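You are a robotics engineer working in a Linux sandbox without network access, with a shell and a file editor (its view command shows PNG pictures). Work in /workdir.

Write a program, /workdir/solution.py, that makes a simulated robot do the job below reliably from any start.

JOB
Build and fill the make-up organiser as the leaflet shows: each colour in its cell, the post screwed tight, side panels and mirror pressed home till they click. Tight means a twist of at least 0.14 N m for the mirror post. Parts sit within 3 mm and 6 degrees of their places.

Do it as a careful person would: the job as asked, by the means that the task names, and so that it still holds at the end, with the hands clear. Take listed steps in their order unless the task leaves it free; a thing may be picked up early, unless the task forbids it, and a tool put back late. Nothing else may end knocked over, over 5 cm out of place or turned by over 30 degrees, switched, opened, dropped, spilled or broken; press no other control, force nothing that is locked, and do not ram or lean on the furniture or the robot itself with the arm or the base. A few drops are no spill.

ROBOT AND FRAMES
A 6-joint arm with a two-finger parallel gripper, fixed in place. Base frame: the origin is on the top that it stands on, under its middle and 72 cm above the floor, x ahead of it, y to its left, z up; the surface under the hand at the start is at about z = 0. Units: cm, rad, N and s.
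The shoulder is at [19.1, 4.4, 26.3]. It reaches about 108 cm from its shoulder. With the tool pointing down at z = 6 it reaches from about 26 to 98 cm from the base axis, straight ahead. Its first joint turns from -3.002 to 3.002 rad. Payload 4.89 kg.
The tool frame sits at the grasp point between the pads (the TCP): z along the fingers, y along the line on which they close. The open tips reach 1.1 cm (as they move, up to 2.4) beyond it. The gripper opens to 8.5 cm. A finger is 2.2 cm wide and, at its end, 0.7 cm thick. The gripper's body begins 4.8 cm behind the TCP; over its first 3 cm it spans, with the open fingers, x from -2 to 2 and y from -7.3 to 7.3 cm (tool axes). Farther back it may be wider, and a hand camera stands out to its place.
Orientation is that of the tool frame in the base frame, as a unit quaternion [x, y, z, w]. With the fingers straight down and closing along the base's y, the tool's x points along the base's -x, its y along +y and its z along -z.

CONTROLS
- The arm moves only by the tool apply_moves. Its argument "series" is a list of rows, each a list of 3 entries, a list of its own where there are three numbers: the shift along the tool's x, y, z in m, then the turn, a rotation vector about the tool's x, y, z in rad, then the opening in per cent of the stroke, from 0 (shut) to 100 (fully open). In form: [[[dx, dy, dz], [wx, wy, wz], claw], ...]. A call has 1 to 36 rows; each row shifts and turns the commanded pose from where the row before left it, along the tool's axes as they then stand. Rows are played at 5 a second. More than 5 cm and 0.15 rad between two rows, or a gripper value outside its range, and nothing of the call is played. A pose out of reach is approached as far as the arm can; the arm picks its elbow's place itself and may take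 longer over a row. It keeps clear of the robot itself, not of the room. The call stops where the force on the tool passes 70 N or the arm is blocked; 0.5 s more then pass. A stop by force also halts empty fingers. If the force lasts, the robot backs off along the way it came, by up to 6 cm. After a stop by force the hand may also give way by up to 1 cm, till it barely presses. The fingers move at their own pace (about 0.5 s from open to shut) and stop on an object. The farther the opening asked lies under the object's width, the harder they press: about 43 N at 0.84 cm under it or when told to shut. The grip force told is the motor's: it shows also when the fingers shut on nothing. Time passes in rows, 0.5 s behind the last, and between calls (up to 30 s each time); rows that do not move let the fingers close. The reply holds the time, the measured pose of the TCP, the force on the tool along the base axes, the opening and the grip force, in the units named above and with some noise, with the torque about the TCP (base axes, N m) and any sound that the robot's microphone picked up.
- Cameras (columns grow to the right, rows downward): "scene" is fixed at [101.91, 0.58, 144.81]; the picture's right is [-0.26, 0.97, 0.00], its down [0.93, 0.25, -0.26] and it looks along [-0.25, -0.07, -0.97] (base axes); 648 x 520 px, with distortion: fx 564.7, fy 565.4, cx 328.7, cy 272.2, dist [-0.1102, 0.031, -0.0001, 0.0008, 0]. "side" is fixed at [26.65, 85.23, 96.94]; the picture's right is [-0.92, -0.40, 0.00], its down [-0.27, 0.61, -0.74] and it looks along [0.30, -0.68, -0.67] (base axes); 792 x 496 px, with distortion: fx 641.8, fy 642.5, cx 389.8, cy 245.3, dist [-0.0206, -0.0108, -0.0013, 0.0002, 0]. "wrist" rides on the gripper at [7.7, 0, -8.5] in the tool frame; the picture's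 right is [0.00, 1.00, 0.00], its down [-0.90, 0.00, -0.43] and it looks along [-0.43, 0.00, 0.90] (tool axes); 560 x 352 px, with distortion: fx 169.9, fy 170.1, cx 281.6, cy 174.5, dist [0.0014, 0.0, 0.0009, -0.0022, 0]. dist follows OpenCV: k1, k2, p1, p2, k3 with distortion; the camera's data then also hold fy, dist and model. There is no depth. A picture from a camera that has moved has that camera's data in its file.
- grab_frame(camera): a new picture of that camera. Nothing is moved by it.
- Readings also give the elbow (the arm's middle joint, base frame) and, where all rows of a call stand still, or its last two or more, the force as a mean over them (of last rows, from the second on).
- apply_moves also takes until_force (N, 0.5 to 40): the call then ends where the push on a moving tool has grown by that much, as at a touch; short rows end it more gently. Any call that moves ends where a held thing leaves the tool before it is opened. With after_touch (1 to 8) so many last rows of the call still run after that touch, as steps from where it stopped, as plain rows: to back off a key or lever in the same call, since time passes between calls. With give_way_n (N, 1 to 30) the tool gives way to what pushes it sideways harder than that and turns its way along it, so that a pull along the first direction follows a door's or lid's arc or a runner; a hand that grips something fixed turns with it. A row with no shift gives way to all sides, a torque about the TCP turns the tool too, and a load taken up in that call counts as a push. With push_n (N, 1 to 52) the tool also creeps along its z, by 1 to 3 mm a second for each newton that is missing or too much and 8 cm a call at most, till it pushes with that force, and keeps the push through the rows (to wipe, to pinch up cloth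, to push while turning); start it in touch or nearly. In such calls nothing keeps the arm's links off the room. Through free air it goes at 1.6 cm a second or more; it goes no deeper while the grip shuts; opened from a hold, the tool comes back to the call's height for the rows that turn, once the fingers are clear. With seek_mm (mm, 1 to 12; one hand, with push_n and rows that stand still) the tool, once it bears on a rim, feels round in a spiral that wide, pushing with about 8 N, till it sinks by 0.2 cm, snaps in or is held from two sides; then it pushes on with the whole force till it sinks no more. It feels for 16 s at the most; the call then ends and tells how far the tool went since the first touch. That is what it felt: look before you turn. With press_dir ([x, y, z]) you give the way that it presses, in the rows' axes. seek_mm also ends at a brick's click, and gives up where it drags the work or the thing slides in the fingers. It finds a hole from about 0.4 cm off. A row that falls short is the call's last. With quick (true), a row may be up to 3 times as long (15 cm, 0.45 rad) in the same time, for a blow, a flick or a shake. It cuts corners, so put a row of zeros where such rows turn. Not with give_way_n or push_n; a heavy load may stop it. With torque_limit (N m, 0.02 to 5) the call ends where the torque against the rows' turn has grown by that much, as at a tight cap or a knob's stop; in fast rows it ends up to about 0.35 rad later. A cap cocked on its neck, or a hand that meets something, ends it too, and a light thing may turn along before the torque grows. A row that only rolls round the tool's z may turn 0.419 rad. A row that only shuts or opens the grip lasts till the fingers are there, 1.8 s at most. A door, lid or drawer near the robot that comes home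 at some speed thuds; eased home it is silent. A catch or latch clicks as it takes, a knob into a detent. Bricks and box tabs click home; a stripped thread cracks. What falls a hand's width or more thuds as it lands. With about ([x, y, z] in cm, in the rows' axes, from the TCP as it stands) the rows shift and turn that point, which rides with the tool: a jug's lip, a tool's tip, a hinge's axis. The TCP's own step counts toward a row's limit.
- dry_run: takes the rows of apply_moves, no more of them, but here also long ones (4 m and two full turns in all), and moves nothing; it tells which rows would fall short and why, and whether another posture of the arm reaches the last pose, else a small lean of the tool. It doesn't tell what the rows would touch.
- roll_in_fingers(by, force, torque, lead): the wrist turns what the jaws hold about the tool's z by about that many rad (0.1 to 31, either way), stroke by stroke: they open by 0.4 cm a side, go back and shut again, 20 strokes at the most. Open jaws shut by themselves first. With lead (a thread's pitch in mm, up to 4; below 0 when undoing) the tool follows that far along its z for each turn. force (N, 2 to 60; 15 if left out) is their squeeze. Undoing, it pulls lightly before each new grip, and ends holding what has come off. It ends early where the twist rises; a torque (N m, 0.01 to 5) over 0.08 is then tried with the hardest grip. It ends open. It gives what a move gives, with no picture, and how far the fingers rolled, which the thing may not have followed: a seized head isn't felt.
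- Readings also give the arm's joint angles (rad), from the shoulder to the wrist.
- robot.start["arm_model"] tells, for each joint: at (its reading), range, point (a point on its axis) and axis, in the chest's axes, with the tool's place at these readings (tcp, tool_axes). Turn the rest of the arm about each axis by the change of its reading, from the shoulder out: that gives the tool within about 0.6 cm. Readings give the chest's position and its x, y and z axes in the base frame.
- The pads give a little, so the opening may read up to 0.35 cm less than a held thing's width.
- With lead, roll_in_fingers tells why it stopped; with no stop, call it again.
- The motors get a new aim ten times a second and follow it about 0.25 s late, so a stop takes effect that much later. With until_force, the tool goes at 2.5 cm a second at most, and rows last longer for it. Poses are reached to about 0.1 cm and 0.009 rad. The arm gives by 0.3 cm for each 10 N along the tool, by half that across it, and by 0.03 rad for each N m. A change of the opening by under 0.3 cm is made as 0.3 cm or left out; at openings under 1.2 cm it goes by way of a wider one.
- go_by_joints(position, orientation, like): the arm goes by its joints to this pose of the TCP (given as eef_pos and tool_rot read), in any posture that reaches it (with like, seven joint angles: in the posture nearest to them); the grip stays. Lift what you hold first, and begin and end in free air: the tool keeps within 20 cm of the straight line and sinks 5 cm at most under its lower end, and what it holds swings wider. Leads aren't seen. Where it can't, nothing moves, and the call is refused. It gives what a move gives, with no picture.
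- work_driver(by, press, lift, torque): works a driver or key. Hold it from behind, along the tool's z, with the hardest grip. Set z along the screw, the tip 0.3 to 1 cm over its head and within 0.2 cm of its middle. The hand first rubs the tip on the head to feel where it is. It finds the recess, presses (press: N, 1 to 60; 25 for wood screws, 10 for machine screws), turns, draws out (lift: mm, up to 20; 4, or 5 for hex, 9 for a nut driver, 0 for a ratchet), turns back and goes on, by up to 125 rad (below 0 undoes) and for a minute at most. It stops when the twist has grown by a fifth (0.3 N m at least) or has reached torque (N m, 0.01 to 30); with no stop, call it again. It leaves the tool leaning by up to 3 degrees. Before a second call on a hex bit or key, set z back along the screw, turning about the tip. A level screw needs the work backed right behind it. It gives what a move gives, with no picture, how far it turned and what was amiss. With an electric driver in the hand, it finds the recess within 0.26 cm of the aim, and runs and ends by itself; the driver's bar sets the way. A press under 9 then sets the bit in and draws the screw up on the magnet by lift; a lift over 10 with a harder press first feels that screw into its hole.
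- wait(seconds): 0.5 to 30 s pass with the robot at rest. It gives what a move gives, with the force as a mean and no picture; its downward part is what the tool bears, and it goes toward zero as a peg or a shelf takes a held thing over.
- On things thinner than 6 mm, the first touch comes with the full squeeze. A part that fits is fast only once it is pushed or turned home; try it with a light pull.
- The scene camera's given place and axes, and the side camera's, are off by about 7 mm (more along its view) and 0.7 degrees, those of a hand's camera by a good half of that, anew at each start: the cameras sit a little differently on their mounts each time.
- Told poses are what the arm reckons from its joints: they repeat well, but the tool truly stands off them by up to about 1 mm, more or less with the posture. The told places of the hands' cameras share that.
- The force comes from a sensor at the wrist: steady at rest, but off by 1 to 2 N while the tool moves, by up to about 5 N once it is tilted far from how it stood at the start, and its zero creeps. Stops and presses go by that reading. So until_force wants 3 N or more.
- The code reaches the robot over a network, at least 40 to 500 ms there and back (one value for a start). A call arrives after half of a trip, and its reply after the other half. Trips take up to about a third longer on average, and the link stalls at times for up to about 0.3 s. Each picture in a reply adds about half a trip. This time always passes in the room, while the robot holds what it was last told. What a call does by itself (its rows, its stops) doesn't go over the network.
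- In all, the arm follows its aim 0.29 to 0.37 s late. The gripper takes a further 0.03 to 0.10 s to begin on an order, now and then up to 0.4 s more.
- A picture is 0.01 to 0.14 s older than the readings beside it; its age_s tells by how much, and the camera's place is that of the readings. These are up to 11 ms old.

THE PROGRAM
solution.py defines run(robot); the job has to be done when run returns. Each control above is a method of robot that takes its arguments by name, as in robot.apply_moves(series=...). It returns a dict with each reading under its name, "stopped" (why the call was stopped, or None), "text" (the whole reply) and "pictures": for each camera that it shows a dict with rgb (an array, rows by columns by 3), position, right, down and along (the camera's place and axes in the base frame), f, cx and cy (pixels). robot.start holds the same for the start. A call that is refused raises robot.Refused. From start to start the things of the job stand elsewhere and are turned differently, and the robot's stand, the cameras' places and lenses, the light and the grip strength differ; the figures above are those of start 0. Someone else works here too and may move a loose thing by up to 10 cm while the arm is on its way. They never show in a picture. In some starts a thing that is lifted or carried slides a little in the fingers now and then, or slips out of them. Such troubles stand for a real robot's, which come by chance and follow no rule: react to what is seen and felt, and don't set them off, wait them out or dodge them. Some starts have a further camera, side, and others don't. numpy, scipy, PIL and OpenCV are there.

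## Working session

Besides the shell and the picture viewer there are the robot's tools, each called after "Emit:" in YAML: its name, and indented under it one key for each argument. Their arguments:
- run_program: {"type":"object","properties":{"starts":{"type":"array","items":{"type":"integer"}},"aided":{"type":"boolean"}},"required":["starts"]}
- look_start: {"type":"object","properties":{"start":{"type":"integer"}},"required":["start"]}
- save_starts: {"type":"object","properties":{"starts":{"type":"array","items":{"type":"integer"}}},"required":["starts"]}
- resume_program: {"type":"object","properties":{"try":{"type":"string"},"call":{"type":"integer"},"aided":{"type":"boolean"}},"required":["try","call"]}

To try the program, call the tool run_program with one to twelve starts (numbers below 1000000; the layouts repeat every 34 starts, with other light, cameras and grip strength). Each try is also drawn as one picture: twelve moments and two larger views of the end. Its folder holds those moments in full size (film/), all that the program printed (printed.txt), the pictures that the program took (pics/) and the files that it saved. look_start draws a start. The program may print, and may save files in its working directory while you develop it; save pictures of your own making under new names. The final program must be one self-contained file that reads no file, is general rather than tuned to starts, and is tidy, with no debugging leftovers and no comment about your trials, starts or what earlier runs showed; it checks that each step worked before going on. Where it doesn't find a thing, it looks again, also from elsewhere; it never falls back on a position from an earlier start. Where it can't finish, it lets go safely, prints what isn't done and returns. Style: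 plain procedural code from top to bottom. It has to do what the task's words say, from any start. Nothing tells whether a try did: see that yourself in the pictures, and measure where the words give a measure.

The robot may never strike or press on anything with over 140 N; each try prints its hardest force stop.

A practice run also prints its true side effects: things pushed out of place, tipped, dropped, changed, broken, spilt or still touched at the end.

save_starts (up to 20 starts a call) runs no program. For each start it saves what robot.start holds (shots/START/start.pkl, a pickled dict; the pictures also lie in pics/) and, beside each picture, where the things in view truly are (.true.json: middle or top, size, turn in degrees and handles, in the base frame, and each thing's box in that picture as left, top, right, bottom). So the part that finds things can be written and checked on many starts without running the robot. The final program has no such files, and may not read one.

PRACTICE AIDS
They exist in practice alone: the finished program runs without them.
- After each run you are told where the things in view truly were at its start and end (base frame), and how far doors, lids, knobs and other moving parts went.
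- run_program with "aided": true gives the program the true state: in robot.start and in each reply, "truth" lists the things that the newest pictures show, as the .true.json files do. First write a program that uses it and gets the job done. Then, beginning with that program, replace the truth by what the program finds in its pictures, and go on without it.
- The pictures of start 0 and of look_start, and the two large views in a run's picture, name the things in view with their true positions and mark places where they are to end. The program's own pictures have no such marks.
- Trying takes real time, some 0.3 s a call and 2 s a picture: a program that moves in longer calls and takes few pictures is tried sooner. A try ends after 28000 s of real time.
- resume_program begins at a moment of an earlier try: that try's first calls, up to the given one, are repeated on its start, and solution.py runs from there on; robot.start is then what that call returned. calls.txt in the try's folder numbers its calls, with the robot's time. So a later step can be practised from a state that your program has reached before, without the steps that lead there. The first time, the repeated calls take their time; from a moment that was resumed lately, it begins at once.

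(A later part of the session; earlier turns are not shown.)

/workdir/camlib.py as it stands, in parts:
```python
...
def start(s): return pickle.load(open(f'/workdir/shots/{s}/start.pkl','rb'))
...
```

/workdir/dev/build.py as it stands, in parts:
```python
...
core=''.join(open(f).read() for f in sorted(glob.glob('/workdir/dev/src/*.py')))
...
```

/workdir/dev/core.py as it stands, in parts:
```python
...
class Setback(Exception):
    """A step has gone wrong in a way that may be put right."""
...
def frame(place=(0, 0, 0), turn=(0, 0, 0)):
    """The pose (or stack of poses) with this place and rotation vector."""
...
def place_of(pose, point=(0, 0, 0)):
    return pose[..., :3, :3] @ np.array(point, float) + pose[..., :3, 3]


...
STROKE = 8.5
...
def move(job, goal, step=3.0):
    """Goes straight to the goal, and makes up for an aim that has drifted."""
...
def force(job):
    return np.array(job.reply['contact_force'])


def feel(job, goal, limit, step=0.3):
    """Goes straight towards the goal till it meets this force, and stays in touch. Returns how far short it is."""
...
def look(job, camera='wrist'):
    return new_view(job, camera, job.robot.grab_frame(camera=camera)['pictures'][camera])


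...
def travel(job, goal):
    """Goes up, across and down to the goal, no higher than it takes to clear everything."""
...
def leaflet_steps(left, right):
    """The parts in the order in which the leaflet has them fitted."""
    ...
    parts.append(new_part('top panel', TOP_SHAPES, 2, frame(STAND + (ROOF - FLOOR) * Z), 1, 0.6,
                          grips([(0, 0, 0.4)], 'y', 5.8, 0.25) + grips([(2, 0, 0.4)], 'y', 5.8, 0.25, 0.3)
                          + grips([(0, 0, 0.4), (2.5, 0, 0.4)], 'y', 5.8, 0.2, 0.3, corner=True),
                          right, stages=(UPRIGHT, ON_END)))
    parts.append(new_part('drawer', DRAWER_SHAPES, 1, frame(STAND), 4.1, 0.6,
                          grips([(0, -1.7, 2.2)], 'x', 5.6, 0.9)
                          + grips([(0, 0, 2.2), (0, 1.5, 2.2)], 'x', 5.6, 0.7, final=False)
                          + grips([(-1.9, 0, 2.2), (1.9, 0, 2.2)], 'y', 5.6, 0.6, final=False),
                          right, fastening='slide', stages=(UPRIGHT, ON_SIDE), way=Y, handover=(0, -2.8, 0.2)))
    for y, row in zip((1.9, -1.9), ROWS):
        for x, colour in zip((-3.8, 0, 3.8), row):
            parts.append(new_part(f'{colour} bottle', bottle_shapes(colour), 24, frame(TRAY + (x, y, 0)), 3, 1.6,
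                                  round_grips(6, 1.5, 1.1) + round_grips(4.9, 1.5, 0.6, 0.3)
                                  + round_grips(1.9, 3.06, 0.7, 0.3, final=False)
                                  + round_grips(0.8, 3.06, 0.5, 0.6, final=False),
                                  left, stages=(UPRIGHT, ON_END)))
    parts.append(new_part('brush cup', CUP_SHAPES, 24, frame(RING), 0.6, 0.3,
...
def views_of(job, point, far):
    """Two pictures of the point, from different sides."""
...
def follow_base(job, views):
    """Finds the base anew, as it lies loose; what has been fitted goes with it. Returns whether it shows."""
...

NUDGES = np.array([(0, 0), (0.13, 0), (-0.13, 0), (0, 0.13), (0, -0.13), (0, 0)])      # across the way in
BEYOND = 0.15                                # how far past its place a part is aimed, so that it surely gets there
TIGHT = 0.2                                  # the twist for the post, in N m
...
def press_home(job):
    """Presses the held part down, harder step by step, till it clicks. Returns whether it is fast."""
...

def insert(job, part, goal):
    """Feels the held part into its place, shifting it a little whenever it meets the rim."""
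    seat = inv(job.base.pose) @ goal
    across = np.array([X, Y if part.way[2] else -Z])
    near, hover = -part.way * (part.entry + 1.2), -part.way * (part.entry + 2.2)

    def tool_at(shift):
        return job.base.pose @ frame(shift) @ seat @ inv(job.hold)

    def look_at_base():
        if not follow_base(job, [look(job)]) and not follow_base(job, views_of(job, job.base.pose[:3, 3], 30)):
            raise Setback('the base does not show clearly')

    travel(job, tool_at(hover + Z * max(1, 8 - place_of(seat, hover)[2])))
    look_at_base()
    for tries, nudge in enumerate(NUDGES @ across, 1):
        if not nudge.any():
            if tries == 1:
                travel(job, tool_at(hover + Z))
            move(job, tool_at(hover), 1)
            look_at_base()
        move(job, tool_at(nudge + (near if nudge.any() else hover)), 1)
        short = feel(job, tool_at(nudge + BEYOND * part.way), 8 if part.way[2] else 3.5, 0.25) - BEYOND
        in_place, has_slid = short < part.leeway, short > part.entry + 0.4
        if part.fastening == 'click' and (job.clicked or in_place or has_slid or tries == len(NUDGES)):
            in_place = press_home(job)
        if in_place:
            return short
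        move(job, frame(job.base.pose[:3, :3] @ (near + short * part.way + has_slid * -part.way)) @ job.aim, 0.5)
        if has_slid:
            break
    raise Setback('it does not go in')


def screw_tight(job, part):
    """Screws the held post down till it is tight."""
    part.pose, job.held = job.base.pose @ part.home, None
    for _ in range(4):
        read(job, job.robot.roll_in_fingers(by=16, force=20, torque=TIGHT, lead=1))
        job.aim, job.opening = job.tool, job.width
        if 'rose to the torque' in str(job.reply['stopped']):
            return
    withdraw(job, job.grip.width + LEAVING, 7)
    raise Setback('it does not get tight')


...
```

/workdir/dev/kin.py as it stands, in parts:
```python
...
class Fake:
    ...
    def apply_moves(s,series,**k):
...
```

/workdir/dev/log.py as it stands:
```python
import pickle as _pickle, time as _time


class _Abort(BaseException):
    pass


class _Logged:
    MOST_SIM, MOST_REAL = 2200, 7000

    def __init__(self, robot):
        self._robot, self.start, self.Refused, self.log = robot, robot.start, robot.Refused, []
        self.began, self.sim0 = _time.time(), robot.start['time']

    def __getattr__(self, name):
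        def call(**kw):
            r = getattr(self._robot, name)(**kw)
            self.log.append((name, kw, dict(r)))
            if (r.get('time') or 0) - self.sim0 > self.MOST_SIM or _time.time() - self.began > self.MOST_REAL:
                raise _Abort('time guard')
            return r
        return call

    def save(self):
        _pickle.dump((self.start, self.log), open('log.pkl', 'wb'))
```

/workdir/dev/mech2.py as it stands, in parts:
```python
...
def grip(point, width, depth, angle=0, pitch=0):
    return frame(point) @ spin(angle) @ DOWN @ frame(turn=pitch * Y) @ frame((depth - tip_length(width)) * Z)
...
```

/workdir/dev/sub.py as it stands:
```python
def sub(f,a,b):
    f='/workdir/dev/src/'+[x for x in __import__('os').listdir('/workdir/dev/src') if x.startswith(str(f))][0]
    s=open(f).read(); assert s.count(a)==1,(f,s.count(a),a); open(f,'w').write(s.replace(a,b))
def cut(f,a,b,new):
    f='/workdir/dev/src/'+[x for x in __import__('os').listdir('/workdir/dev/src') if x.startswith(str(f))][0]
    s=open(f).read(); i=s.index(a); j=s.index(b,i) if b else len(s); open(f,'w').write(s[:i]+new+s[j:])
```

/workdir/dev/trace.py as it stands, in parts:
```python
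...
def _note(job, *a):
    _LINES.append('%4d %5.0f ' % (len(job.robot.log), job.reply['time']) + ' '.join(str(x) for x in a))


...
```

```bash
cd /workdir/dev; python - <<'E'
from sub import *
sub('80',"""NUDGES = np.array([(0, 0), (0.13, 0), (-0.13, 0), (0, 0.13), (0, -0.13), (0, 0)])      # across the way in
""","""NUDGES = 0.13 * np.array([(0, 0), (1, 0), (-1, 0), (0, 1), (0, -1), (2, 0), (-2, 0)])      # along the pads, and across
""")
cut('80','def insert(','def screw_tight(','''def insert(job, part, goal):
    """Feels the held part into its place. Whenever it meets the rim, it is shifted a little, first as the rim pushes it."""
    seat, hover = inv(job.base.pose) @ goal, -part.way * (part.entry + 2.2)
    closing = (seat @ inv(job.hold))[:3, 1]
    sideways = np.array([np.cross(closing, part.way), closing])

    def tool_at(shift):
        return job.base.pose @ frame(shift) @ seat @ inv(job.hold)

    def look_at_base():
        if not follow_base(job, [look(job)]) and not follow_base(job, views_of(job, job.base.pose[:3, 3], 30)):
            raise Setback('the base does not show clearly')

    travel(job, tool_at(hover + Z * max(1, 8 - place_of(seat, hover)[2])))
    look_at_base()
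    travel(job, tool_at(hover + Z))
    for tries, nudge in enumerate(NUDGES, 1):
        move(job, tool_at(hover), 1)
        look_at_base()
        move(job, tool_at(nudge @ sideways + hover), 1)
        short = feel(job, tool_at(nudge @ sideways + BEYOND * part.way), 8 if part.way[2] else 3.5, 0.25) - BEYOND
        if tries == 1:
            sideways[sideways @ job.base.pose[:3, :3].T @ (force(job) - job.unloaded) < 0] *= -1
        in_place, has_slid = short < part.leeway, short > part.entry + 0.4
        if part.fastening == 'click' and (job.clicked or in_place or has_slid or tries == len(NUDGES)):
            in_place = press_home(job)
        if in_place:
            return short
        move(job, frame(job.base.pose[:3, :3] @ (hover + (short - has_slid) * part.way)) @ job.aim, 0.5)
        if has_slid:
            break
    raise Setback('it does not go in')


''')
sub('55','handover=(0, -2.8, 0.2)','handover=(0, -2.8, 0.14)')
E
cat sub.py; cat > drops.py <<'E'
# ---- development: drop chosen parts on their first carry
_DROPS = None
_follow = follow


def follow(job, poses, **options):
    global _DROPS
    if _DROPS is None:
        seed = int(abs(hash(round(float(np.sum(job.robot.start['pictures']['scene']['rgb'][::7, ::7])))))) % 2 ** 31
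        job.faults = np.random.default_rng(seed + _SALT)
        _DROPS = list(job.faults.choice([p.name for p in job.parts], _COUNT, replace=False, p=_WEIGHTS / _WEIGHTS.sum()))
        print('drops', [str(d) for d in _DROPS])
    if job.held and job.held.name in _DROPS and not options and norm((poses[-1] - job.aim)[:2, 3]) > 6:
        _DROPS.remove(job.held.name)
        k = int(job.faults.integers(1, len(poses)))
        _follow(job, poses[:k])
        _note(job, 'DROP', job.held.name, place_of(inv(job.base.pose) @ job.tool @ job.hold))
        job.robot.apply_moves(series=[[[0, 0, 0], [0, 0, 0], min(100, 100 * (job.grip.width + 1) / STROKE)]] * 2)
        job.robot.apply_moves(series=[[[0, 0, 0], [0, 0, 0], 0]])
        return _follow(job, [job.aim])
    return _follow(job, poses, **options)


_SALT, _COUNT = 0, 3
_WEIGHTS = np.array([1.2, .7, .7, .7, .7, 1.2, 1.2, .3, .3, .3, .3, .3, .3, 1.2, 1.2, 1.5, 1.5])
_MOST_SETBACKS = 22
E
sed -i 's/MOST_SIM, MOST_REAL = 2200, 7000/MOST_SIM, MOST_REAL = 2600, 9000/' log.py
python build.py log.py trace.py drops.py;  OMP_NUM_THREADS=1 timeout 550 python kin.py 2>&1 | cut -c1-150 | grep -v -E 'STAGE|final' | head -40; python -c "
from dbg import *
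import core
print(len(core.leaflet_steps(None,None)))"
```

```text
def sub(f,a,b):
    f='/workdir/dev/src/'+[x for x in __import__('os').listdir('/workdir/dev/src') if x.startswith(str(f))][0]
    s=open(f).read(); assert s.count(a)==1,(f,s.count(a),a); open(f,'w').write(s.replace(a,b))
def cut(f,a,b,new):
    f='/workdir/dev/src/'+[x for x in __import__('os').listdir('/workdir/dev/src') if x.startswith(str(f))][0]
    s=open(f).read(); i=s.index(a); j=s.index(b,i) if b else len(s); open(f,'w').write(s[:i]+new+s[j:])
== 34 (0) rows 1838 18s
== 35 (1) rows 1769 14s
== 41 (7) rows 1775 15s
== 46 (12) rows 1838 20s
== 50 (16) rows 1801 20s
== 56 (22) rows 1856 17s
== 60 (26) rows 1820 15s
== 61 (27) rows 1798 17s
== 66 (32) rows 1866 19s
== 67 (33) rows 1856 16s
17
```

Emit:
run_program:
  starts: [2,4,5,6,8,10,11,13,14,15,18,19]
  aided: true

```text
start 2: the program ran to its end; ended at 1044 s after 511 calls; force stops 0; side effects: none; picture: runs/016_start2/film.png
truly, at the start (base frame, cm): organiser base middle [63.6, -9.9, 1.8], turned 135.0 degrees; long divider middle [79.6, -36.1, 2.4], turned 135.0 degrees; short divider middle [90.9, -36.9, 2.4], turned -135.0 degrees; short divider middle [78.9, -24.7, 2.4], turned -135.0 degrees; nail varnish bottle middle [94.5, -21.3, 4.4], turned 135.0 degrees; nail varnish bottle middle [87.0, -32.9, 4.4], turned 135.0 degrees; nail varnish bottle middle [86.8, -17.7, 4.4], turned 135.0 degrees; nail varnish bottle middle [82.8, -28.7, 4.4], turned 135.0 degrees; nail varnish bottle middle [91.0, -15.0, 4.4], turned 122.0 degrees; nail varnish bottle middle [88.1, -23.7, 4.4], turned -79.0 degrees; top panel middle [57.0, 20.3, 1.5], turned 113.0 degrees; little drawer middle [49.5, 26.7,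 2.8], turned 141.0 degrees; ring dish middle [42.4, 13.7, 2.2], turned 136.0 degrees; brush cup middle [35.5, 17.0, 4.5], turned 136.0 degrees; side panel middle [50.1, 6.2, 3.8], turned 136.0 degrees; side panel middle [46.5, 9.7, 3.8], turned 136.0 degrees
truly, at the end (base frame, cm): organiser base middle [63.6, -9.9, 1.8], turned 135.0 degrees; long divider middle [70.7, -14.3, 2.9], turned 135.0 degrees; short divider middle [72.1, -15.6, 2.9], turned -135.0 degrees; short divider middle [69.3, -12.9, 2.9], turned -136.0 degrees; nail varnish bottle middle [72.1, -18.3, 4.9], turned 133.0 degrees; nail varnish bottle middle [69.4, -15.6, 4.9], turned 138.0 degrees; nail varnish bottle middle [66.6, -12.8, 4.9], turned 128.0 degrees; nail varnish bottle middle [74.8, -15.5, 4.9], turned 145.0 degrees; nail varnish bottle middle [72.0, -13.0, 4.9], turned 117.0 degrees; nail varnish bottle middle [69.3, -10.2, 4.9], turned -102.0 degrees; top panel middle [63.0, -5.6, 6.1], turned -45.0 degrees; little drawer middle [63.7, -5.0, 3.3], turned 135.0 degrees; ring dish middle [63.0, -5.6, 7.5], turned 112.0 degrees; brush cup middle [57.4, 0.0, 5.0], turned 100.0 degrees; side panel middle [65.3, -7.9, 3.5], turned 135.0 degrees; side panel middle [60.8, -3.4, 3.5], turned 135.0 degrees
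drops ['right side panel', 'mirror post', 'ring dish']
right side panel: it slipped out of the fingers
yellow bottle: it slipped out of the fingers
ring dish: it slipped out of the fingers
mirror post: it slipped out of the fingers
The organiser is built and filled.
calls 511 cpu 254

start 4: the program ran to its end; ended at 1103 s after 578 calls; force stops 0; side effects: none; picture: runs/016_start4/film.png
truly, at the start (base frame, cm): organiser base middle [60.1, -13.4, 1.8], turned 135.0 degrees; long divider middle [75.4, -39.7, 2.4], turned 130.0 degrees; short divider middle [86.6, -41.5, 2.4], turned -140.0 degrees; short divider middle [75.7, -28.4, 2.4], turned -140.0 degrees; nail varnish bottle middle [91.5, -26.3, 4.4], turned 130.0 degrees; nail varnish bottle middle [83.1, -37.3, 4.4], turned 130.0 degrees; nail varnish bottle middle [90.3, -19.8, 4.4], turned 43.0 degrees; nail varnish bottle middle [79.2, -32.6, 4.4], turned 130.0 degrees; nail varnish bottle middle [95.9, -36.2, 4.4], turned 107.0 degrees; nail varnish bottle middle [80.3, -22.2, 4.4], turned 69.0 degrees; top panel middle [54.7, 14.4, 1.9], turned -110.0 degrees; little drawer middle [42.2, 22.3, 2.8], turned -42.0 degrees; ring dish middle [39.1, 11.1, 2.2], turned 135.0 degrees; brush cup middle [35.5, 16.8, 4.5], turned -127.0 degrees; side panel middle [46.7, 3.5, 3.8], turned 135.0 degrees; side panel middle [43.1, 7.1, 3.8], turned 135.0 degrees
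truly, at the end (base frame, cm): organiser base middle [60.0, -13.6, 1.8], turned 135.0 degrees; long divider middle [67.1, -18.0, 2.9], turned 135.0 degrees; short divider middle [68.4, -19.3, 2.9], turned -135.0 degrees; short divider middle [65.7, -16.7, 2.9], turned -135.0 degrees; nail varnish bottle middle [68.5, -21.8, 4.9], turned 128.0 degrees; nail varnish bottle middle [65.8, -19.4, 4.9], turned 118.0 degrees; nail varnish bottle middle [63.1, -16.6, 4.9], turned 32.0 degrees; nail varnish bottle middle [71.2, -19.3, 4.9], turned 131.0 degrees; nail varnish bottle middle [68.4, -16.7, 4.9], turned 116.0 degrees; nail varnish bottle middle [65.7, -13.9, 4.9], turned 142.0 degrees; top panel middle [59.4, -9.3, 6.1], turned 135.0 degrees; little drawer middle [60.0, -8.7, 3.3], turned 135.0 degrees; ring dish middle [59.4, -9.3, 7.5], turned 122.0 degrees; brush cup middle [53.7, -3.7, 5.0], turned 177.0 degrees; side panel middle [61.6, -11.6, 3.5], turned 135.0 degrees; side panel middle [57.1, -7.1, 3.5], turned 135.0 degrees
drops ['top panel', 'mirror post', 'left side panel']
left short divider: it does not sit in its place
left side panel: it slipped out of the fingers
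top panel: it slipped out of the fingers
top panel: it slipped out of the fingers
drawer: it slipped out of the fingers
yellow bottle: it slipped out of the fingers
mirror post: it slipped out of the fingers
mirror post: there is no way to take it
mirror post: there is no way to take it
mirror post: there is no way to take it
mirror post: there is no way to take it
mirror post: there is no way to take it
mirror post: there is no way to take it
mirror post: there is no way to take it
mirror post: there is no way to take it
mirror post: there is no way to take it
Cannot go on: the mirror post does not get into its place
Not done: mirror post, mirror
calls 578 cpu 292

start 5: the program ran to its end; ended at 1049 s after 500 calls; force stops 0; side effects: none; picture: runs/016_start5/film.png
truly, at the start (base frame, cm): organiser base middle [60.1, -13.4, 1.8], turned 135.0 degrees; long divider middle [76.0, -40.6, 2.4], turned 135.0 degrees; short divider middle [87.3, -41.3, 2.4], turned -135.0 degrees; short divider middle [75.3, -29.3, 2.4], turned -135.0 degrees; nail varnish bottle middle [90.9, -25.8, 4.4], turned 135.0 degrees; nail varnish bottle middle [83.4, -37.5, 4.4], turned 135.0 degrees; nail varnish bottle middle [89.2, -20.3, 4.4], turned -165.0 degrees; nail varnish bottle middle [76.8, -15.0, 1.5], turned -136.0 degrees; nail varnish bottle middle [94.0, -35.8, 4.4], turned -48.0 degrees; nail varnish bottle middle [82.7, -24.7, 4.4], turned -175.0 degrees; top panel middle [57.9, 11.0, 1.7], turned -3.0 degrees; little drawer middle [47.0, 25.1, 2.4], turned 153.0 degrees; ring dish middle [39.1, 11.1, 2.2], turned 135.0 degrees; brush cup middle [33.9, 17.5, 4.5], turned -127.0 degrees; side panel middle [46.7, 3.5, 3.8], turned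 135.0 degrees; side panel middle [43.1, 7.1, 3.8], turned 135.0 degrees
truly, at the end (base frame, cm): organiser base middle [60.1, -13.5, 1.8], turned 135.0 degrees; long divider middle [67.2, -17.8, 2.9], turned 135.0 degrees; short divider middle [68.5, -19.2, 2.9], turned -135.0 degrees; short divider middle [65.8, -16.5, 2.9], turned -135.0 degrees; nail varnish bottle middle [68.5, -21.9, 4.9], turned 125.0 degrees; nail varnish bottle middle [65.9, -19.1, 4.9], turned 136.0 degrees; nail varnish bottle middle [63.0, -16.5, 4.9], turned -176.0 degrees; nail varnish bottle middle [71.1, -19.1, 4.9], turned -138.0 degrees; nail varnish bottle middle [68.6, -16.6, 4.9], turned -62.0 degrees; nail varnish bottle middle [65.7, -13.8, 4.9], turned -164.0 degrees; top panel middle [59.5, -9.3, 6.1], turned -45.0 degrees; little drawer middle [60.2, -8.6, 3.3], turned 135.0 degrees; ring dish middle [59.4, -9.3, 7.5], turned 108.0 degrees; brush cup middle [53.8, -3.5, 5.0], turned -154.0 degrees; side panel middle [61.8, -11.5, 3.5], turned 135.0 degrees; side panel middle [57.2, -7.0, 3.5], turned 135.0 degrees
drops ['top panel', 'yellow bottle', 'mirror post']
top panel: it slipped out of the fingers
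yellow bottle: it slipped out of the fingers
mirror post: it slipped out of the fingers
The organiser is built and filled.
calls 500 cpu 183

start 6: the program did not end by itself; ended at 55 s after 22 calls; force stops 0; side effects: none; picture: runs/016_start6/film.png
truly, at the start (base frame, cm): organiser base middle [60.1, -13.4, 1.8], turned 135.0 degrees; long divider middle [76.0, -40.7, 2.4], turned 135.0 degrees; short divider middle [87.3, -41.4, 2.4], turned -135.0 degrees; short divider middle [75.3, -29.3, 2.4], turned -135.0 degrees; nail varnish bottle middle [90.9, -25.8, 4.4], turned 135.0 degrees; nail varnish bottle middle [83.4, -37.5, 4.4], turned 135.0 degrees; nail varnish bottle middle [88.0, -19.7, 4.4], turned -54.0 degrees; nail varnish bottle middle [83.9, -23.1, 4.4], turned -76.0 degrees; nail varnish bottle middle [94.9, -35.5, 4.4], turned -88.0 degrees; nail varnish bottle middle [86.1, -30.5, 4.4], turned 135.0 degrees; top panel middle [59.2, 10.2, 1.5], turned 104.0 degrees; little drawer middle [41.1, 30.1, 2.3], turned -179.0 degrees; ring dish middle [39.1, 11.1, 2.2], turned 135.0 degrees; brush cup middle [32.2, 14.5, 4.5], turned 135.0 degrees; side panel middle [46.7, 3.5, 3.8], turned 135.0 degrees; side panel middle [43.1, 7.1, 3.8], turned 135.0 degrees
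truly, at the end (base frame, cm): organiser base middle [60.1, -13.4, 1.8], turned 135.0 degrees; long divider middle [76.0, -40.7, 2.4], turned 135.0 degrees; short divider middle [87.3, -41.4, 2.4], turned -135.0 degrees; short divider middle [75.3, -29.3, 2.4], turned -135.0 degrees; nail varnish bottle middle [90.9, -25.8, 4.4], turned 135.0 degrees; nail varnish bottle middle [83.4, -37.5, 4.4], turned 135.0 degrees; nail varnish bottle middle [88.0, -19.7, 4.4], turned -54.0 degrees; nail varnish bottle middle [83.9, -23.1, 4.4], turned -76.0 degrees; nail varnish bottle middle [94.9, -35.5, 4.4], turned -88.0 degrees; nail varnish bottle middle [86.1, -30.5, 4.4], turned 135.0 degrees; top panel middle [59.2, 10.2, 1.5], turned 104.0 degrees; little drawer middle [41.1, 30.1, 2.3], turned -179.0 degrees; ring dish middle [39.1, 11.1, 2.2], turned 135.0 degrees; brush cup middle [32.2, 14.5, 4.5], turned 135.0 degrees; side panel middle [46.7, 3.5, 3.8], turned 135.0 degrees; side panel middle [43.1, 7.1, 3.8], turned 135.0 degrees
drops ['right side panel', 'blue bottle', 'mirror post']

start 8: the program ran to its end; ended at 1416 s after 595 calls; force stops 0; side effects: none; picture: runs/016_start8/film.png
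truly, at the start (base frame, cm): organiser base middle [60.1, -13.4, 1.8], turned 135.0 degrees; long divider middle [76.0, -40.6, 2.4], turned 135.0 degrees; short divider middle [87.3, -41.3, 2.4], turned -135.0 degrees; short divider middle [75.3, -29.3, 2.4], turned -135.0 degrees; nail varnish bottle middle [90.9, -25.8, 4.4], turned 135.0 degrees; nail varnish bottle middle [83.4, -37.5, 4.4], turned 135.0 degrees; nail varnish bottle middle [87.6, -31.3, 4.4], turned 16.0 degrees; nail varnish bottle middle [88.1, -19.2, 4.4], turned -42.0 degrees; nail varnish bottle middle [84.5, -15.5, 4.4], turned 171.0 degrees; nail varnish bottle middle [97.5, -28.9, 4.4], turned 175.0 degrees; top panel middle [59.1, 11.0, 1.5], turned -81.0 degrees; little drawer middle [40.3, 20.2, 2.8], turned 46.0 degrees; ring dish middle [39.1, 11.1, 2.2], turned 135.0 degrees; brush cup middle [33.0, 16.8, 4.5], turned -110.0 degrees; side panel middle [46.7, 3.5, 3.8], turned 135.0 degrees; side panel middle [43.1, 7.1, 3.8], turned 135.0 degrees
truly, at the end (base frame, cm): organiser base middle [60.1, -13.5, 1.8], turned 135.0 degrees; long divider middle [67.2, -17.8, 2.9], turned -45.0 degrees; short divider middle [68.5, -19.2, 2.9], turned -135.0 degrees; short divider middle [65.8, -16.5, 2.9], turned -135.0 degrees; nail varnish bottle middle [68.5, -22.0, 4.9], turned 133.0 degrees; nail varnish bottle middle [65.8, -19.3, 4.9], turned 144.0 degrees; nail varnish bottle middle [63.2, -16.6, 4.9], turned 21.0 degrees; nail varnish bottle middle [71.1, -19.2, 4.9], turned -41.0 degrees; nail varnish bottle middle [68.5, -16.5, 4.9], turned 171.0 degrees; nail varnish bottle middle [65.8, -13.8, 4.9], turned -171.0 degrees; top panel middle [59.6, -9.3, 6.1], turned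 134.0 degrees; little drawer middle [60.2, -8.6, 3.3], turned 135.0 degrees; ring dish middle [59.6, -9.2, 7.5], turned 107.0 degrees; brush cup middle [53.9, -3.5, 5.0], turned -101.0 degrees; side panel middle [61.8, -11.5, 3.5], turned 135.0 degrees; side panel middle [57.3, -7.0, 3.5], turned 135.0 degrees
drops ['long divider', 'top panel', 'blue bottle']
long divider: it slipped out of the fingers
top panel: it slipped out of the fingers
blue bottle: it slipped out of the fingers
ring dish: it does not go in
The organiser is built and filled.
calls 595 cpu 171

start 10: the program ran to its end; ended at 1706 s after 674 calls; force stops 0; side effects: tidy blue broken; spilled 27 ml or g; something was spilt; picture: runs/016_start10/film.png
truly, at the start (base frame, cm): organiser base middle [60.1, -13.4, 1.8], turned 135.0 degrees; long divider middle [76.0, -40.6, 2.4], turned 135.0 degrees; short divider middle [87.3, -41.3, 2.4], turned -135.0 degrees; short divider middle [75.3, -29.3, 2.4], turned -135.0 degrees; nail varnish bottle middle [90.9, -25.8, 4.4], turned 135.0 degrees; nail varnish bottle middle [83.4, -37.5, 4.4], turned 135.0 degrees; nail varnish bottle middle [80.0, -22.0, 4.4], turned 152.0 degrees; nail varnish bottle middle [89.0, -20.7, 4.4], turned -117.0 degrees; nail varnish bottle middle [97.1, -35.1, 4.4], turned 76.0 degrees; nail varnish bottle middle [100.3, -23.9, 1.6], turned 135.0 degrees; top panel middle [55.7, 8.9, 1.6], turned 45.0 degrees; little drawer middle [44.5, 26.4, 2.7], turned -108.0 degrees; ring dish middle [39.1, 11.1, 2.2], turned 135.0 degrees; brush cup middle [34.2, 19.0, 4.5], turned 71.0 degrees; side panel middle [46.7, 3.5, 3.8], turned 135.0 degrees; side panel middle [43.1, 7.1, 3.8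], turned 135.0 degrees
truly, at the end (base frame, cm): organiser base middle [60.1, -13.4, 1.8], turned 135.0 degrees; long divider middle [67.2, -17.8, 2.9], turned 135.0 degrees; short divider middle [65.8, -16.5, 2.9], turned -135.0 degrees; short divider middle [68.5, -19.2, 2.9], turned -135.0 degrees; nail varnish bottle middle [68.5, -21.8, 4.9], turned 118.0 degrees; nail varnish bottle middle [65.9, -19.1, 4.9], turned 148.0 degrees; nail varnish bottle middle [63.1, -16.5, 4.9], turned 125.0 degrees; nail varnish bottle middle [295.9, -1343.6, -6068.8], turned -94.0 degrees; nail varnish bottle middle [97.0, -35.1, 4.4], turned 76.0 degrees; nail varnish bottle middle [100.3, -23.9, 1.6], turned 135.0 degrees; top panel middle [59.5, -9.1, 6.1], turned -45.0 degrees; little drawer middle [60.2, -8.5, 3.3], turned 135.0 degrees; ring dish middle [39.1, 11.1, 2.2], turned 135.0 degrees; brush cup middle [34.2, 19.0, 4.5], turned 71.0 degrees; side panel middle [61.8, -11.4, 3.5], turned 135.0 degrees; side panel middle [57.3, -6.9, 3.5], turned 135.0 degrees
drops ['right side panel', 'mirror', 'top panel']
left side panel: there is no way to take it
right side panel: it slipped out of the fingers
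right side panel: it slipped out of the fingers
top panel: it slipped out of the fingers
blue bottle: it slipped out of the fingers
blue bottle: it is nowhere to be seen
blue bottle: it is nowhere to be seen
blue bottle: it is nowhere to be seen
blue bottle: it is nowhere to be seen
blue bottle: it is nowhere to be seen
blue bottle: it is nowhere to be seen
blue bottle: it is nowhere to be seen
blue bottle: it is nowhere to be seen
blue bottle: it is nowhere to be seen
Cannot go on: the blue bottle does not get into its place
Not done: blue bottle, teal bottle, yellow bottle, brush cup, ring dish, mirror post, mirror
calls 674 cpu 663

start 11: the program ran to its end; ended at 1184 s after 564 calls; force stops 0; side effects: none; picture: runs/016_start11/film.png
truly, at the start (base frame, cm): organiser base middle [56.6, -9.9, 1.8], turned 135.0 degrees; long divider middle [72.5, -36.7, 2.4], turned 131.0 degrees; short divider middle [83.7, -38.3, 2.4], turned -139.0 degrees; short divider middle [72.7, -25.4, 2.4], turned -139.0 degrees; nail varnish bottle middle [88.4, -23.1, 4.4], turned 131.0 degrees; nail varnish bottle middle [80.1, -34.1, 4.4], turned 131.0 degrees; nail varnish bottle middle [85.1, -18.6, 4.4], turned -52.0 degrees; nail varnish bottle middle [76.2, -29.6, 4.4], turned 131.0 degrees; nail varnish bottle middle [95.9, -29.6, 4.4], turned 144.0 degrees; nail varnish bottle middle [82.2, -25.6, 4.4], turned -33.0 degrees; top panel middle [51.4, 15.9, 2.2], turned 100.0 degrees; little drawer middle [41.4, 31.1, 2.4], turned 97.0 degrees; ring dish middle [35.6, 14.6, 2.2], turned 135.0 degrees; brush cup middle [32.8, 25.3, 4.5], turned -49.0 degrees; side panel middle [43.1, 7.1, 3.8], turned 135.0 degrees; side panel middle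 [39.6, 10.6, 3.8], turned 135.0 degrees
truly, at the end (base frame, cm): organiser base middle [56.4, -10.1, 1.8], turned 135.0 degrees; long divider middle [63.5, -14.4, 2.9], turned 135.0 degrees; short divider middle [64.8, -15.8, 2.9], turned -135.0 degrees; short divider middle [62.2, -13.1, 2.9], turned -135.0 degrees; nail varnish bottle middle [64.9, -18.7, 4.9], turned 130.0 degrees; nail varnish bottle middle [62.2, -15.6, 4.9], turned 141.0 degrees; nail varnish bottle middle [59.5, -13.1, 4.9], turned -31.0 degrees; nail varnish bottle middle [67.6, -15.7, 4.9], turned 140.0 degrees; nail varnish bottle middle [64.9, -13.1, 4.9], turned 147.0 degrees; nail varnish bottle middle [62.2, -10.4, 4.9], turned -36.0 degrees; top panel middle [55.8, -5.9, 6.1], turned 135.0 degrees; little drawer middle [56.5, -5.1, 3.3], turned 135.0 degrees; ring dish middle [55.8, -6.0, 7.5], turned 110.0 degrees; brush cup middle [50.1, -0.1, 5.0], turned -56.0 degrees; side panel middle [58.1, -8.1, 3.5], turned 135.0 degrees; side panel middle [53.5, -3.6, 3.5], turned 135.0 degrees
drops ['mirror post', 'drawer', 'top panel']
top panel: it slipped out of the fingers
drawer: it slipped out of the fingers
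drawer: it does not go in
mirror post: it slipped out of the fingers
The organiser is built and filled.
calls 564 cpu 231

start 13: the program ran to its end; ended at 1150 s after 521 calls; force stops 0; side effects: none; picture: runs/016_start13/film.png
truly, at the start (base frame, cm): organiser base middle [60.1, -13.4, 1.8], turned 135.0 degrees; long divider middle [74.9, -41.4, 2.4], turned 138.0 degrees; short divider middle [86.2, -41.4, 2.4], turned -132.0 degrees; short divider middle [73.5, -30.1, 2.4], turned -132.0 degrees; nail varnish bottle middle [88.8, -25.7, 4.4], turned 138.0 degrees; nail varnish bottle middle [82.1, -37.8, 4.4], turned 138.0 degrees; nail varnish bottle middle [86.8, -19.4, 4.4], turned -53.0 degrees; nail varnish bottle middle [77.6, -33.8, 4.4], turned 138.0 degrees; nail varnish bottle middle [98.7, -32.6, 4.4], turned 8.0 degrees; nail varnish bottle middle [89.7, -33.9, 4.4], turned -99.0 degrees; top panel middle [56.5, 8.3, 1.7], turned 114.0 degrees; little drawer middle [41.8, 20.4, 2.8], turned 135.0 degrees; ring dish middle [38.9, 10.0, 2.2], turned 135.0 degrees; brush cup middle [34.1, 15.9, 4.5], turned 82.0 degrees; side panel middle [46.4, 2.5, 3.8], turned 135.0 degrees; side panel middle [42.9, 6.0, 3.8], turned 135.0 degrees
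truly, at the end (base frame, cm): organiser base middle [60.1, -13.5, 1.8], turned 135.0 degrees; long divider middle [67.1, -17.9, 2.9], turned 135.0 degrees; short divider middle [68.5, -19.2, 2.9], turned -135.0 degrees; short divider middle [65.8, -16.5, 2.9], turned -135.0 degrees; nail varnish bottle middle [68.5, -21.9, 4.9], turned 125.0 degrees; nail varnish bottle middle [65.9, -19.3, 4.9], turned -130.0 degrees; nail varnish bottle middle [63.2, -16.6, 4.9], turned -54.0 degrees; nail varnish bottle middle [71.2, -19.2, 4.9], turned 144.0 degrees; nail varnish bottle middle [68.4, -16.5, 4.9], turned 19.0 degrees; nail varnish bottle middle [65.9, -13.9, 4.9], turned -98.0 degrees; top panel middle [59.5, -9.2, 6.1], turned 135.0 degrees; little drawer middle [60.2, -8.5, 3.3], turned 135.0 degrees; ring dish middle [59.4, -9.2, 7.5], turned 94.0 degrees; brush cup middle [53.8, -3.6, 5.0], turned 66.0 degrees; side panel middle [61.8, -11.5, 3.5], turned 135.0 degrees; side panel middle [57.2, -6.9, 3.5], turned 135.0 degrees
drops ['pink bottle', 'drawer', 'ring dish']
drawer: it slipped out of the fingers
pink bottle: it slipped out of the fingers
ring dish: the fingers did not close on it as they should
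ring dish: it slipped out of the fingers
The organiser is built and filled.
calls 521 cpu 241

start 14: the program ran to its end; ended at 1212 s after 565 calls; force stops 0; side effects: none; picture: runs/016_start14/film.png
truly, at the start (base frame, cm): organiser base middle [60.1, -13.4, 1.8], turned 135.0 degrees; long divider middle [74.8, -40.7, 2.4], turned 132.0 degrees; short divider middle [86.1, -41.9, 2.4], turned -138.0 degrees; short divider middle [74.7, -29.3, 2.4], turned -138.0 degrees; nail varnish bottle middle [90.4, -26.6, 4.4], turned 132.0 degrees; nail varnish bottle middle [82.4, -37.9, 4.4], turned 132.0 degrees; nail varnish bottle middle [86.9, -21.0, 4.4], turned -44.0 degrees; nail varnish bottle middle [92.2, -36.8, 4.4], turned -43.0 degrees; nail varnish bottle middle [88.6, -11.2, 1.5], turned 131.0 degrees; nail varnish bottle middle [96.0, -33.3, 4.4], turned 97.0 degrees; top panel middle [54.2, 11.0, 2.3], turned 20.0 degrees; little drawer middle [44.0, 24.3, 2.8], turned 116.0 degrees; ring dish middle [39.1, 11.1, 2.2], turned 135.0 degrees; brush cup middle [32.2, 14.5, 4.5], turned 135.0 degrees; side panel middle [46.7, 3.5, 3.8], turned 135.0 degrees; side panel middle [43.1, 7.1, 3.8], turned 135.0 degrees
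truly, at the end (base frame, cm): organiser base middle [60.1, -13.5, 1.8], turned 135.0 degrees; long divider middle [67.2, -17.8, 2.9], turned 135.0 degrees; short divider middle [68.5, -19.2, 2.9], turned -135.0 degrees; short divider middle [65.8, -16.5, 2.9], turned -135.0 degrees; nail varnish bottle middle [68.6, -21.9, 4.9], turned 126.0 degrees; nail varnish bottle middle [66.0, -19.0, 4.9], turned 145.0 degrees; nail varnish bottle middle [63.0, -16.5, 4.9], turned -59.0 degrees; nail varnish bottle middle [71.2, -19.3, 4.9], turned -43.0 degrees; nail varnish bottle middle [68.5, -16.3, 4.9], turned 34.0 degrees; nail varnish bottle middle [65.8, -13.6, 4.9], turned -16.0 degrees; top panel middle [59.5, -9.2, 6.1], turned -45.0 degrees; little drawer middle [60.2, -8.6, 3.3], turned 135.0 degrees; ring dish middle [59.5, -9.3, 7.5], turned 122.0 degrees; brush cup middle [53.8, -3.6, 5.0], turned 103.0 degrees; side panel middle [61.8, -11.5, 3.5], turned 135.0 degrees; side panel middle [57.2, -7.0, 3.5], turned 135.0 degrees
drops ['right short divider', 'mirror post', 'drawer']
right short divider: it slipped out of the fingers
drawer: it slipped out of the fingers
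mirror post: it slipped out of the fingers
mirror post: it slipped out of the fingers
The organiser is built and filled.
calls 565 cpu 269

start 15: the program ran to its end; ended at 356 s after 182 calls; force stops 0; side effects: none; picture: runs/016_start15/film.png
truly, at the start (base frame, cm): organiser base middle [63.6, -9.9, 1.8], turned 135.0 degrees; long divider middle [79.5, -37.1, 2.4], turned 135.0 degrees; short divider middle [90.9, -37.8, 2.4], turned -135.0 degrees; short divider middle [78.8, -25.8, 2.4], turned -135.0 degrees; nail varnish bottle middle [94.4, -22.3, 4.4], turned 135.0 degrees; nail varnish bottle middle [87.0, -33.9, 4.4], turned 135.0 degrees; nail varnish bottle middle [81.2, -10.1, 1.5], turned -133.0 degrees; nail varnish bottle middle [82.7, -29.7, 4.4], turned 135.0 degrees; nail varnish bottle middle [104.4, -27.9, 4.4], turned -37.0 degrees; nail varnish bottle middle [88.3, -24.0, 4.4], turned 48.0 degrees; top panel middle [56.8, 16.2, 2.3], turned 61.0 degrees; little drawer middle [42.3, 28.5, 2.8], turned -161.0 degrees; ring dish middle [42.6, 14.6, 2.2], turned 135.0 degrees; brush cup middle [37.4, 20.6, 4.5], turned -91.0 degrees; side panel middle [50.2, 7.1, 3.8], turned 135.0 degrees; side panel middle [46.7, 10.6, 3.8], turned 135.0 degrees
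truly, at the end (base frame, cm): organiser base middle [63.6, -9.9, 1.8], turned 135.0 degrees; long divider middle [70.7, -14.3, 2.9], turned 135.0 degrees; short divider middle [69.4, -12.9, 2.9], turned -135.0 degrees; short divider middle [72.1, -15.7, 2.9], turned -135.0 degrees; nail varnish bottle middle [94.4, -22.2, 4.4], turned 135.0 degrees; nail varnish bottle middle [87.0, -33.9, 4.4], turned 135.0 degrees; nail varnish bottle middle [81.2, -10.1, 1.5], turned -133.0 degrees; nail varnish bottle middle [82.7, -29.7, 4.4], turned 135.0 degrees; nail varnish bottle middle [104.4, -27.8, 4.4], turned -37.0 degrees; nail varnish bottle middle [88.3, -23.9, 4.4], turned 48.0 degrees; top panel middle [56.8, 16.2, 2.3], turned 61.0 degrees; little drawer middle [42.3, 28.5, 2.8], turned -161.0 degrees; ring dish middle [42.6, 14.6, 2.2], turned 135.0 degrees; brush cup middle [37.4, 20.6, 4.5], turned -91.0 degrees; side panel middle [65.3, -7.9, 3.5], turned 135.0 degrees; side panel middle [56.3, 4.7, 1.6], turned -59.0 degrees
drops ['mirror', 'right side panel', 'orange bottle']
right side panel: it slipped out of the fingers
right side panel: there is no way to take it
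right side panel: there is no way to take it
right side panel: there is no way to take it
right side panel: there is no way to take it
right side panel: there is no way to take it
right side panel: there is no way to take it
right side panel: there is no way to take it
right side panel: there is no way to take it
right side panel: there is no way to take it
Cannot go on: the right side panel does not get into its place
Not done: right side panel, top panel, drawer, red bottle, pink bottle, orange bottle, blue bottle, teal bottle, yellow bottle, brush cup, ring dish, mirror post, mirror
calls 182 cpu 154

start 18: the program ran to its end; ended at 850 s after 294 calls; force stops 0; side effects: none; picture: runs/016_start18/film.png
truly, at the start (base frame, cm): organiser base middle [60.1, -13.4, 1.8], turned 135.0 degrees; long divider middle [75.0, -41.1, 2.4], turned 137.0 degrees; short divider middle [86.3, -41.5, 2.4], turned -133.0 degrees; short divider middle [73.9, -29.8, 2.4], turned -133.0 degrees; nail varnish bottle middle [89.4, -25.8, 4.4], turned 137.0 degrees; nail varnish bottle middle [82.3, -37.7, 4.4], turned 137.0 degrees; nail varnish bottle middle [84.9, -18.2, 4.4], turned -157.0 degrees; nail varnish bottle middle [77.9, -33.6, 4.4], turned 137.0 degrees; nail varnish bottle middle [95.0, -36.9, 4.4], turned -116.0 degrees; nail varnish bottle middle [96.3, -28.6, 4.4], turned 46.0 degrees; top panel middle [54.3, 15.4, 1.8], turned -114.0 degrees; little drawer middle [39.3, 24.0, 2.8], turned -89.0 degrees; ring dish middle [39.1, 11.1, 2.2], turned 135.0 degrees; brush cup middle [32.2, 14.5, 4.5], turned 135.0 degrees; side panel middle [46.7, 3.5, 3.8], turned 135.0 degrees; side panel middle [43.1, 7.1, 3.8], turned 135.0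 degrees
truly, at the end (base frame, cm): organiser base middle [60.1, -13.4, 1.8], turned 135.0 degrees; long divider middle [75.3, -12.1, 0.2], turned 134.0 degrees; short divider middle [85.8, -41.9, 2.4], turned -134.0 degrees; short divider middle [73.5, -30.1, 2.4], turned -134.0 degrees; nail varnish bottle middle [89.0, -26.3, 4.4], turned 136.0 degrees; nail varnish bottle middle [81.8, -38.2, 4.4], turned 136.0 degrees; nail varnish bottle middle [84.5, -18.7, 4.4], turned -158.0 degrees; nail varnish bottle middle [77.5, -33.9, 4.4], turned 136.0 degrees; nail varnish bottle middle [94.5, -37.3, 4.4], turned -116.0 degrees; nail varnish bottle middle [95.8, -29.0, 4.4], turned 46.0 degrees; top panel middle [54.3, 15.4, 1.8], turned -114.0 degrees; little drawer middle [39.3, 24.0, 2.8], turned -89.0 degrees; ring dish middle [39.1, 11.1, 2.2], turned 135.0 degrees; brush cup middle [32.2, 14.5, 4.5], turned 135.0 degrees; side panel middle [46.7, 3.5, 3.8], turned 135.0 degrees; side panel middle [43.1, 7.1, 3.8], turned 135.0 degrees
drops ['mirror', 'mirror post', 'right side panel']
long divider: there is no way to take it
long divider: it does not go in
long divider: there is no way to take it
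long divider: there is no way to take it
long divider: there is no way to take it
long divider: there is no way to take it
long divider: there is no way to take it
long divider: there is no way to take it
long divider: there is no way to take it
long divider: there is no way to take it
Cannot go on: the long divider does not get into its place
Not done: long divider, left short divider, right short divider, left side panel, right side panel, top panel, drawer, red bottle, pink bottle, orange bottle, blue bottle, teal bottle, yellow bottle, brush cup, ring dish, mirror post, mirror
calls 294 cpu 452

start 19: the program ran to its end; ended at 1037 s after 544 calls; force stops 0; side effects: none; picture: runs/016_start19/film.png
truly, at the start (base frame, cm): organiser base middle [63.6, -9.9, 1.8], turned 135.0 degrees; long divider middle [78.1, -37.4, 2.4], turned 132.0 degrees; short divider middle [89.4, -38.6, 2.4], turned -138.0 degrees; short divider middle [77.9, -26.0, 2.4], turned -138.0 degrees; nail varnish bottle middle [93.6, -23.2, 4.4], turned 132.0 degrees; nail varnish bottle middle [85.7, -34.5, 4.4], turned 132.0 degrees; nail varnish bottle middle [85.8, -23.6, 4.4], turned 167.0 degrees; nail varnish bottle middle [90.6, -27.9, 4.4], turned -179.0 degrees; nail varnish bottle middle [102.6, -29.8, 4.4], turned -63.0 degrees; nail varnish bottle middle [99.0, -33.7, 4.4], turned -153.0 degrees; top panel middle [58.5, 13.2, 2.0], turned -125.0 degrees; little drawer middle [44.9, 32.1, 2.8], turned -140.0 degrees; ring dish middle [42.6, 14.6, 2.2], turned 135.0 degrees; brush cup middle [44.0, 22.5, 4.5], turned 34.0 degrees; side panel middle [50.2, 7.1, 3.8], turned 135.0 degrees; side panel middle [46.7, 10.6, 3.8], turned 135.0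 degrees
truly, at the end (base frame, cm): organiser base middle [63.6, -9.9, 1.8], turned 135.0 degrees; long divider middle [70.6, -14.3, 2.9], turned 135.0 degrees; short divider middle [72.0, -15.6, 2.9], turned -135.0 degrees; short divider middle [69.3, -12.9, 2.9], turned -135.0 degrees; nail varnish bottle middle [72.0, -18.3, 4.9], turned 131.0 degrees; nail varnish bottle middle [69.4, -15.6, 4.9], turned 143.0 degrees; nail varnish bottle middle [66.8, -12.9, 4.9], turned 167.0 degrees; nail varnish bottle middle [74.6, -15.6, 4.9], turned -173.0 degrees; nail varnish bottle middle [72.0, -12.9, 4.9], turned -61.0 degrees; nail varnish bottle middle [69.1, -10.4, 4.9], turned 114.0 degrees; top panel middle [63.0, -5.6, 6.1], turned -45.0 degrees; little drawer middle [63.6, -5.0, 3.3], turned 135.0 degrees; ring dish middle [63.0, -5.6, 7.5], turned 123.0 degrees; brush cup middle [57.2, 0.0, 5.0], turned 32.0 degrees; side panel middle [65.2, -7.9, 3.5], turned 135.0 degrees; side panel middle [60.7, -3.4, 3.5], turned 135.0 degrees
drops ['mirror post', 'top panel', 'left side panel']
left short divider: it does not sit in its place
left side panel: it slipped out of the fingers
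top panel: it slipped out of the fingers
mirror post: it slipped out of the fingers
mirror post: there is no way to take it
mirror post: there is no way to take it
mirror post: there is no way to take it
mirror post: there is no way to take it
mirror post: there is no way to take it
mirror post: there is no way to take it
mirror post: there is no way to take it
mirror post: there is no way to take it
mirror post: there is no way to take it
Cannot go on: the mirror post does not get into its place
Not done: mirror post, mirror
calls 544 cpu 279
```

```bash
cd /workdir/runs; ls -la 016_start6; cat 016_start6/printed.txt; tail -5 016_start6/calls.txt; dmesg 2>/dev/null | tail -5; for s in 2 4 10 14 18; do echo "== $s"; grep -B4 -A1 -E 'slipped' 016_start$s/trace.txt | grep -E 'DROP|slipped|took' | cut -c1-110; done
```

```text
total 1464
drwxr-xr-x  4 agent agent    4096 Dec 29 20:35 .
drwxr-xr-x 52 agent agent    4096 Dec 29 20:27 ..
-rw-r--r--  1 agent agent     460 Jan  1  1970 calls.txt
drwxr-xr-x  2 agent agent    4096 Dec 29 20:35 film
-rw-r--r--  1 agent agent 1381593 Jan  1  1970 film.png
drwxr-xr-x  2 agent agent    4096 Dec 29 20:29 pics
-rw-r--r--  1 agent agent      57 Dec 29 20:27 printed.txt
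-rw-r--r--  1 agent agent   86150 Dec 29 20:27 solution.py
drops ['right side panel', 'blue bottle', 'mirror post']
18 50.5 s apply_moves
19 50.8 s grab_frame
20 53.5 s apply_moves
21 53.8 s grab_frame
22 54.4 s grab_frame
== 2
 132   267  took True 0.59 31.4
 134   270 DROP right side panel [22.74 -2.53  5.87]
 137   273 !! travel it slipped out of the fingers
 355   655  took True 1.51 33.4
 357   658 !! travel it slipped out of the fingers
 413   770  took True 3.93 32.6
 415   774 DROP ring dish [10.54 -3.85 11.9 ]
 418   777 !! travel it slipped out of the fingers
 453   833  took True 2.6 32.5
 455   837 DROP mirror post [-1.81  4.61  7.44]
 458   841 !! travel it slipped out of the fingers
== 4
 120   259  took True 0.61 28.1
 122   262 DROP left side panel [17.87 -3.    5.86]
 125   265 !! travel it slipped out of the fingers
 212   411  took True 5.81 28.0
 214   415 DROP top panel [11.76 -9.78  8.52]
 217   419 !! travel it slipped out of the fingers
 229   447  took True 5.81 28.9
 232   452 !! travel it slipped out of the fingers
 267   518  took True 5.64 28.5
 270   525 !! travel it slipped out of the fingers
 447   827  took True 1.53 29.4
 449   830 !! travel it slipped out of the fingers
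 527   975  took True 2.58 29.0
 529   978 DROP mirror post [11.6   5.56  5.81]
 532   981 !! travel it slipped out of the fingers
== 10
 174   368  took True 0.59 33.9
 177   372 DROP right side panel [23.29 -3.04  5.71]
 180   375 !! travel it slipped out of the fingers
 192   404  took True 0.59 33.4
 194   408 !! travel it slipped out of the fingers
 244   503  took True 5.8 34.6
 246   508 DROP top panel [ 9.78 -7.33  9.47]
 249   512 !! travel it slipped out of the fingers
 384   744  took True 1.52 35.1
 386   748 !! travel it slipped out of the fingers
== 14
  85   193  took True 0.4 39.4
  88   197 DROP right short divider [-21.54   1.     5.11]
  91   201 !! travel it slipped out of the fingers
 193   386  took True 5.64 43.4
 195   390 DROP drawer [  3.39 -11.71   8.07]
 198   394 !! travel it slipped out of the fingers
 481   929  took True 2.57 43.9
 482   930 !! advance it slipped out of the fingers
 494   955  took True 2.57 43.1
 496   958 DROP mirror post [15.16  6.24  5.11]
 499   961 !! travel it slipped out of the fingers
== 18
```

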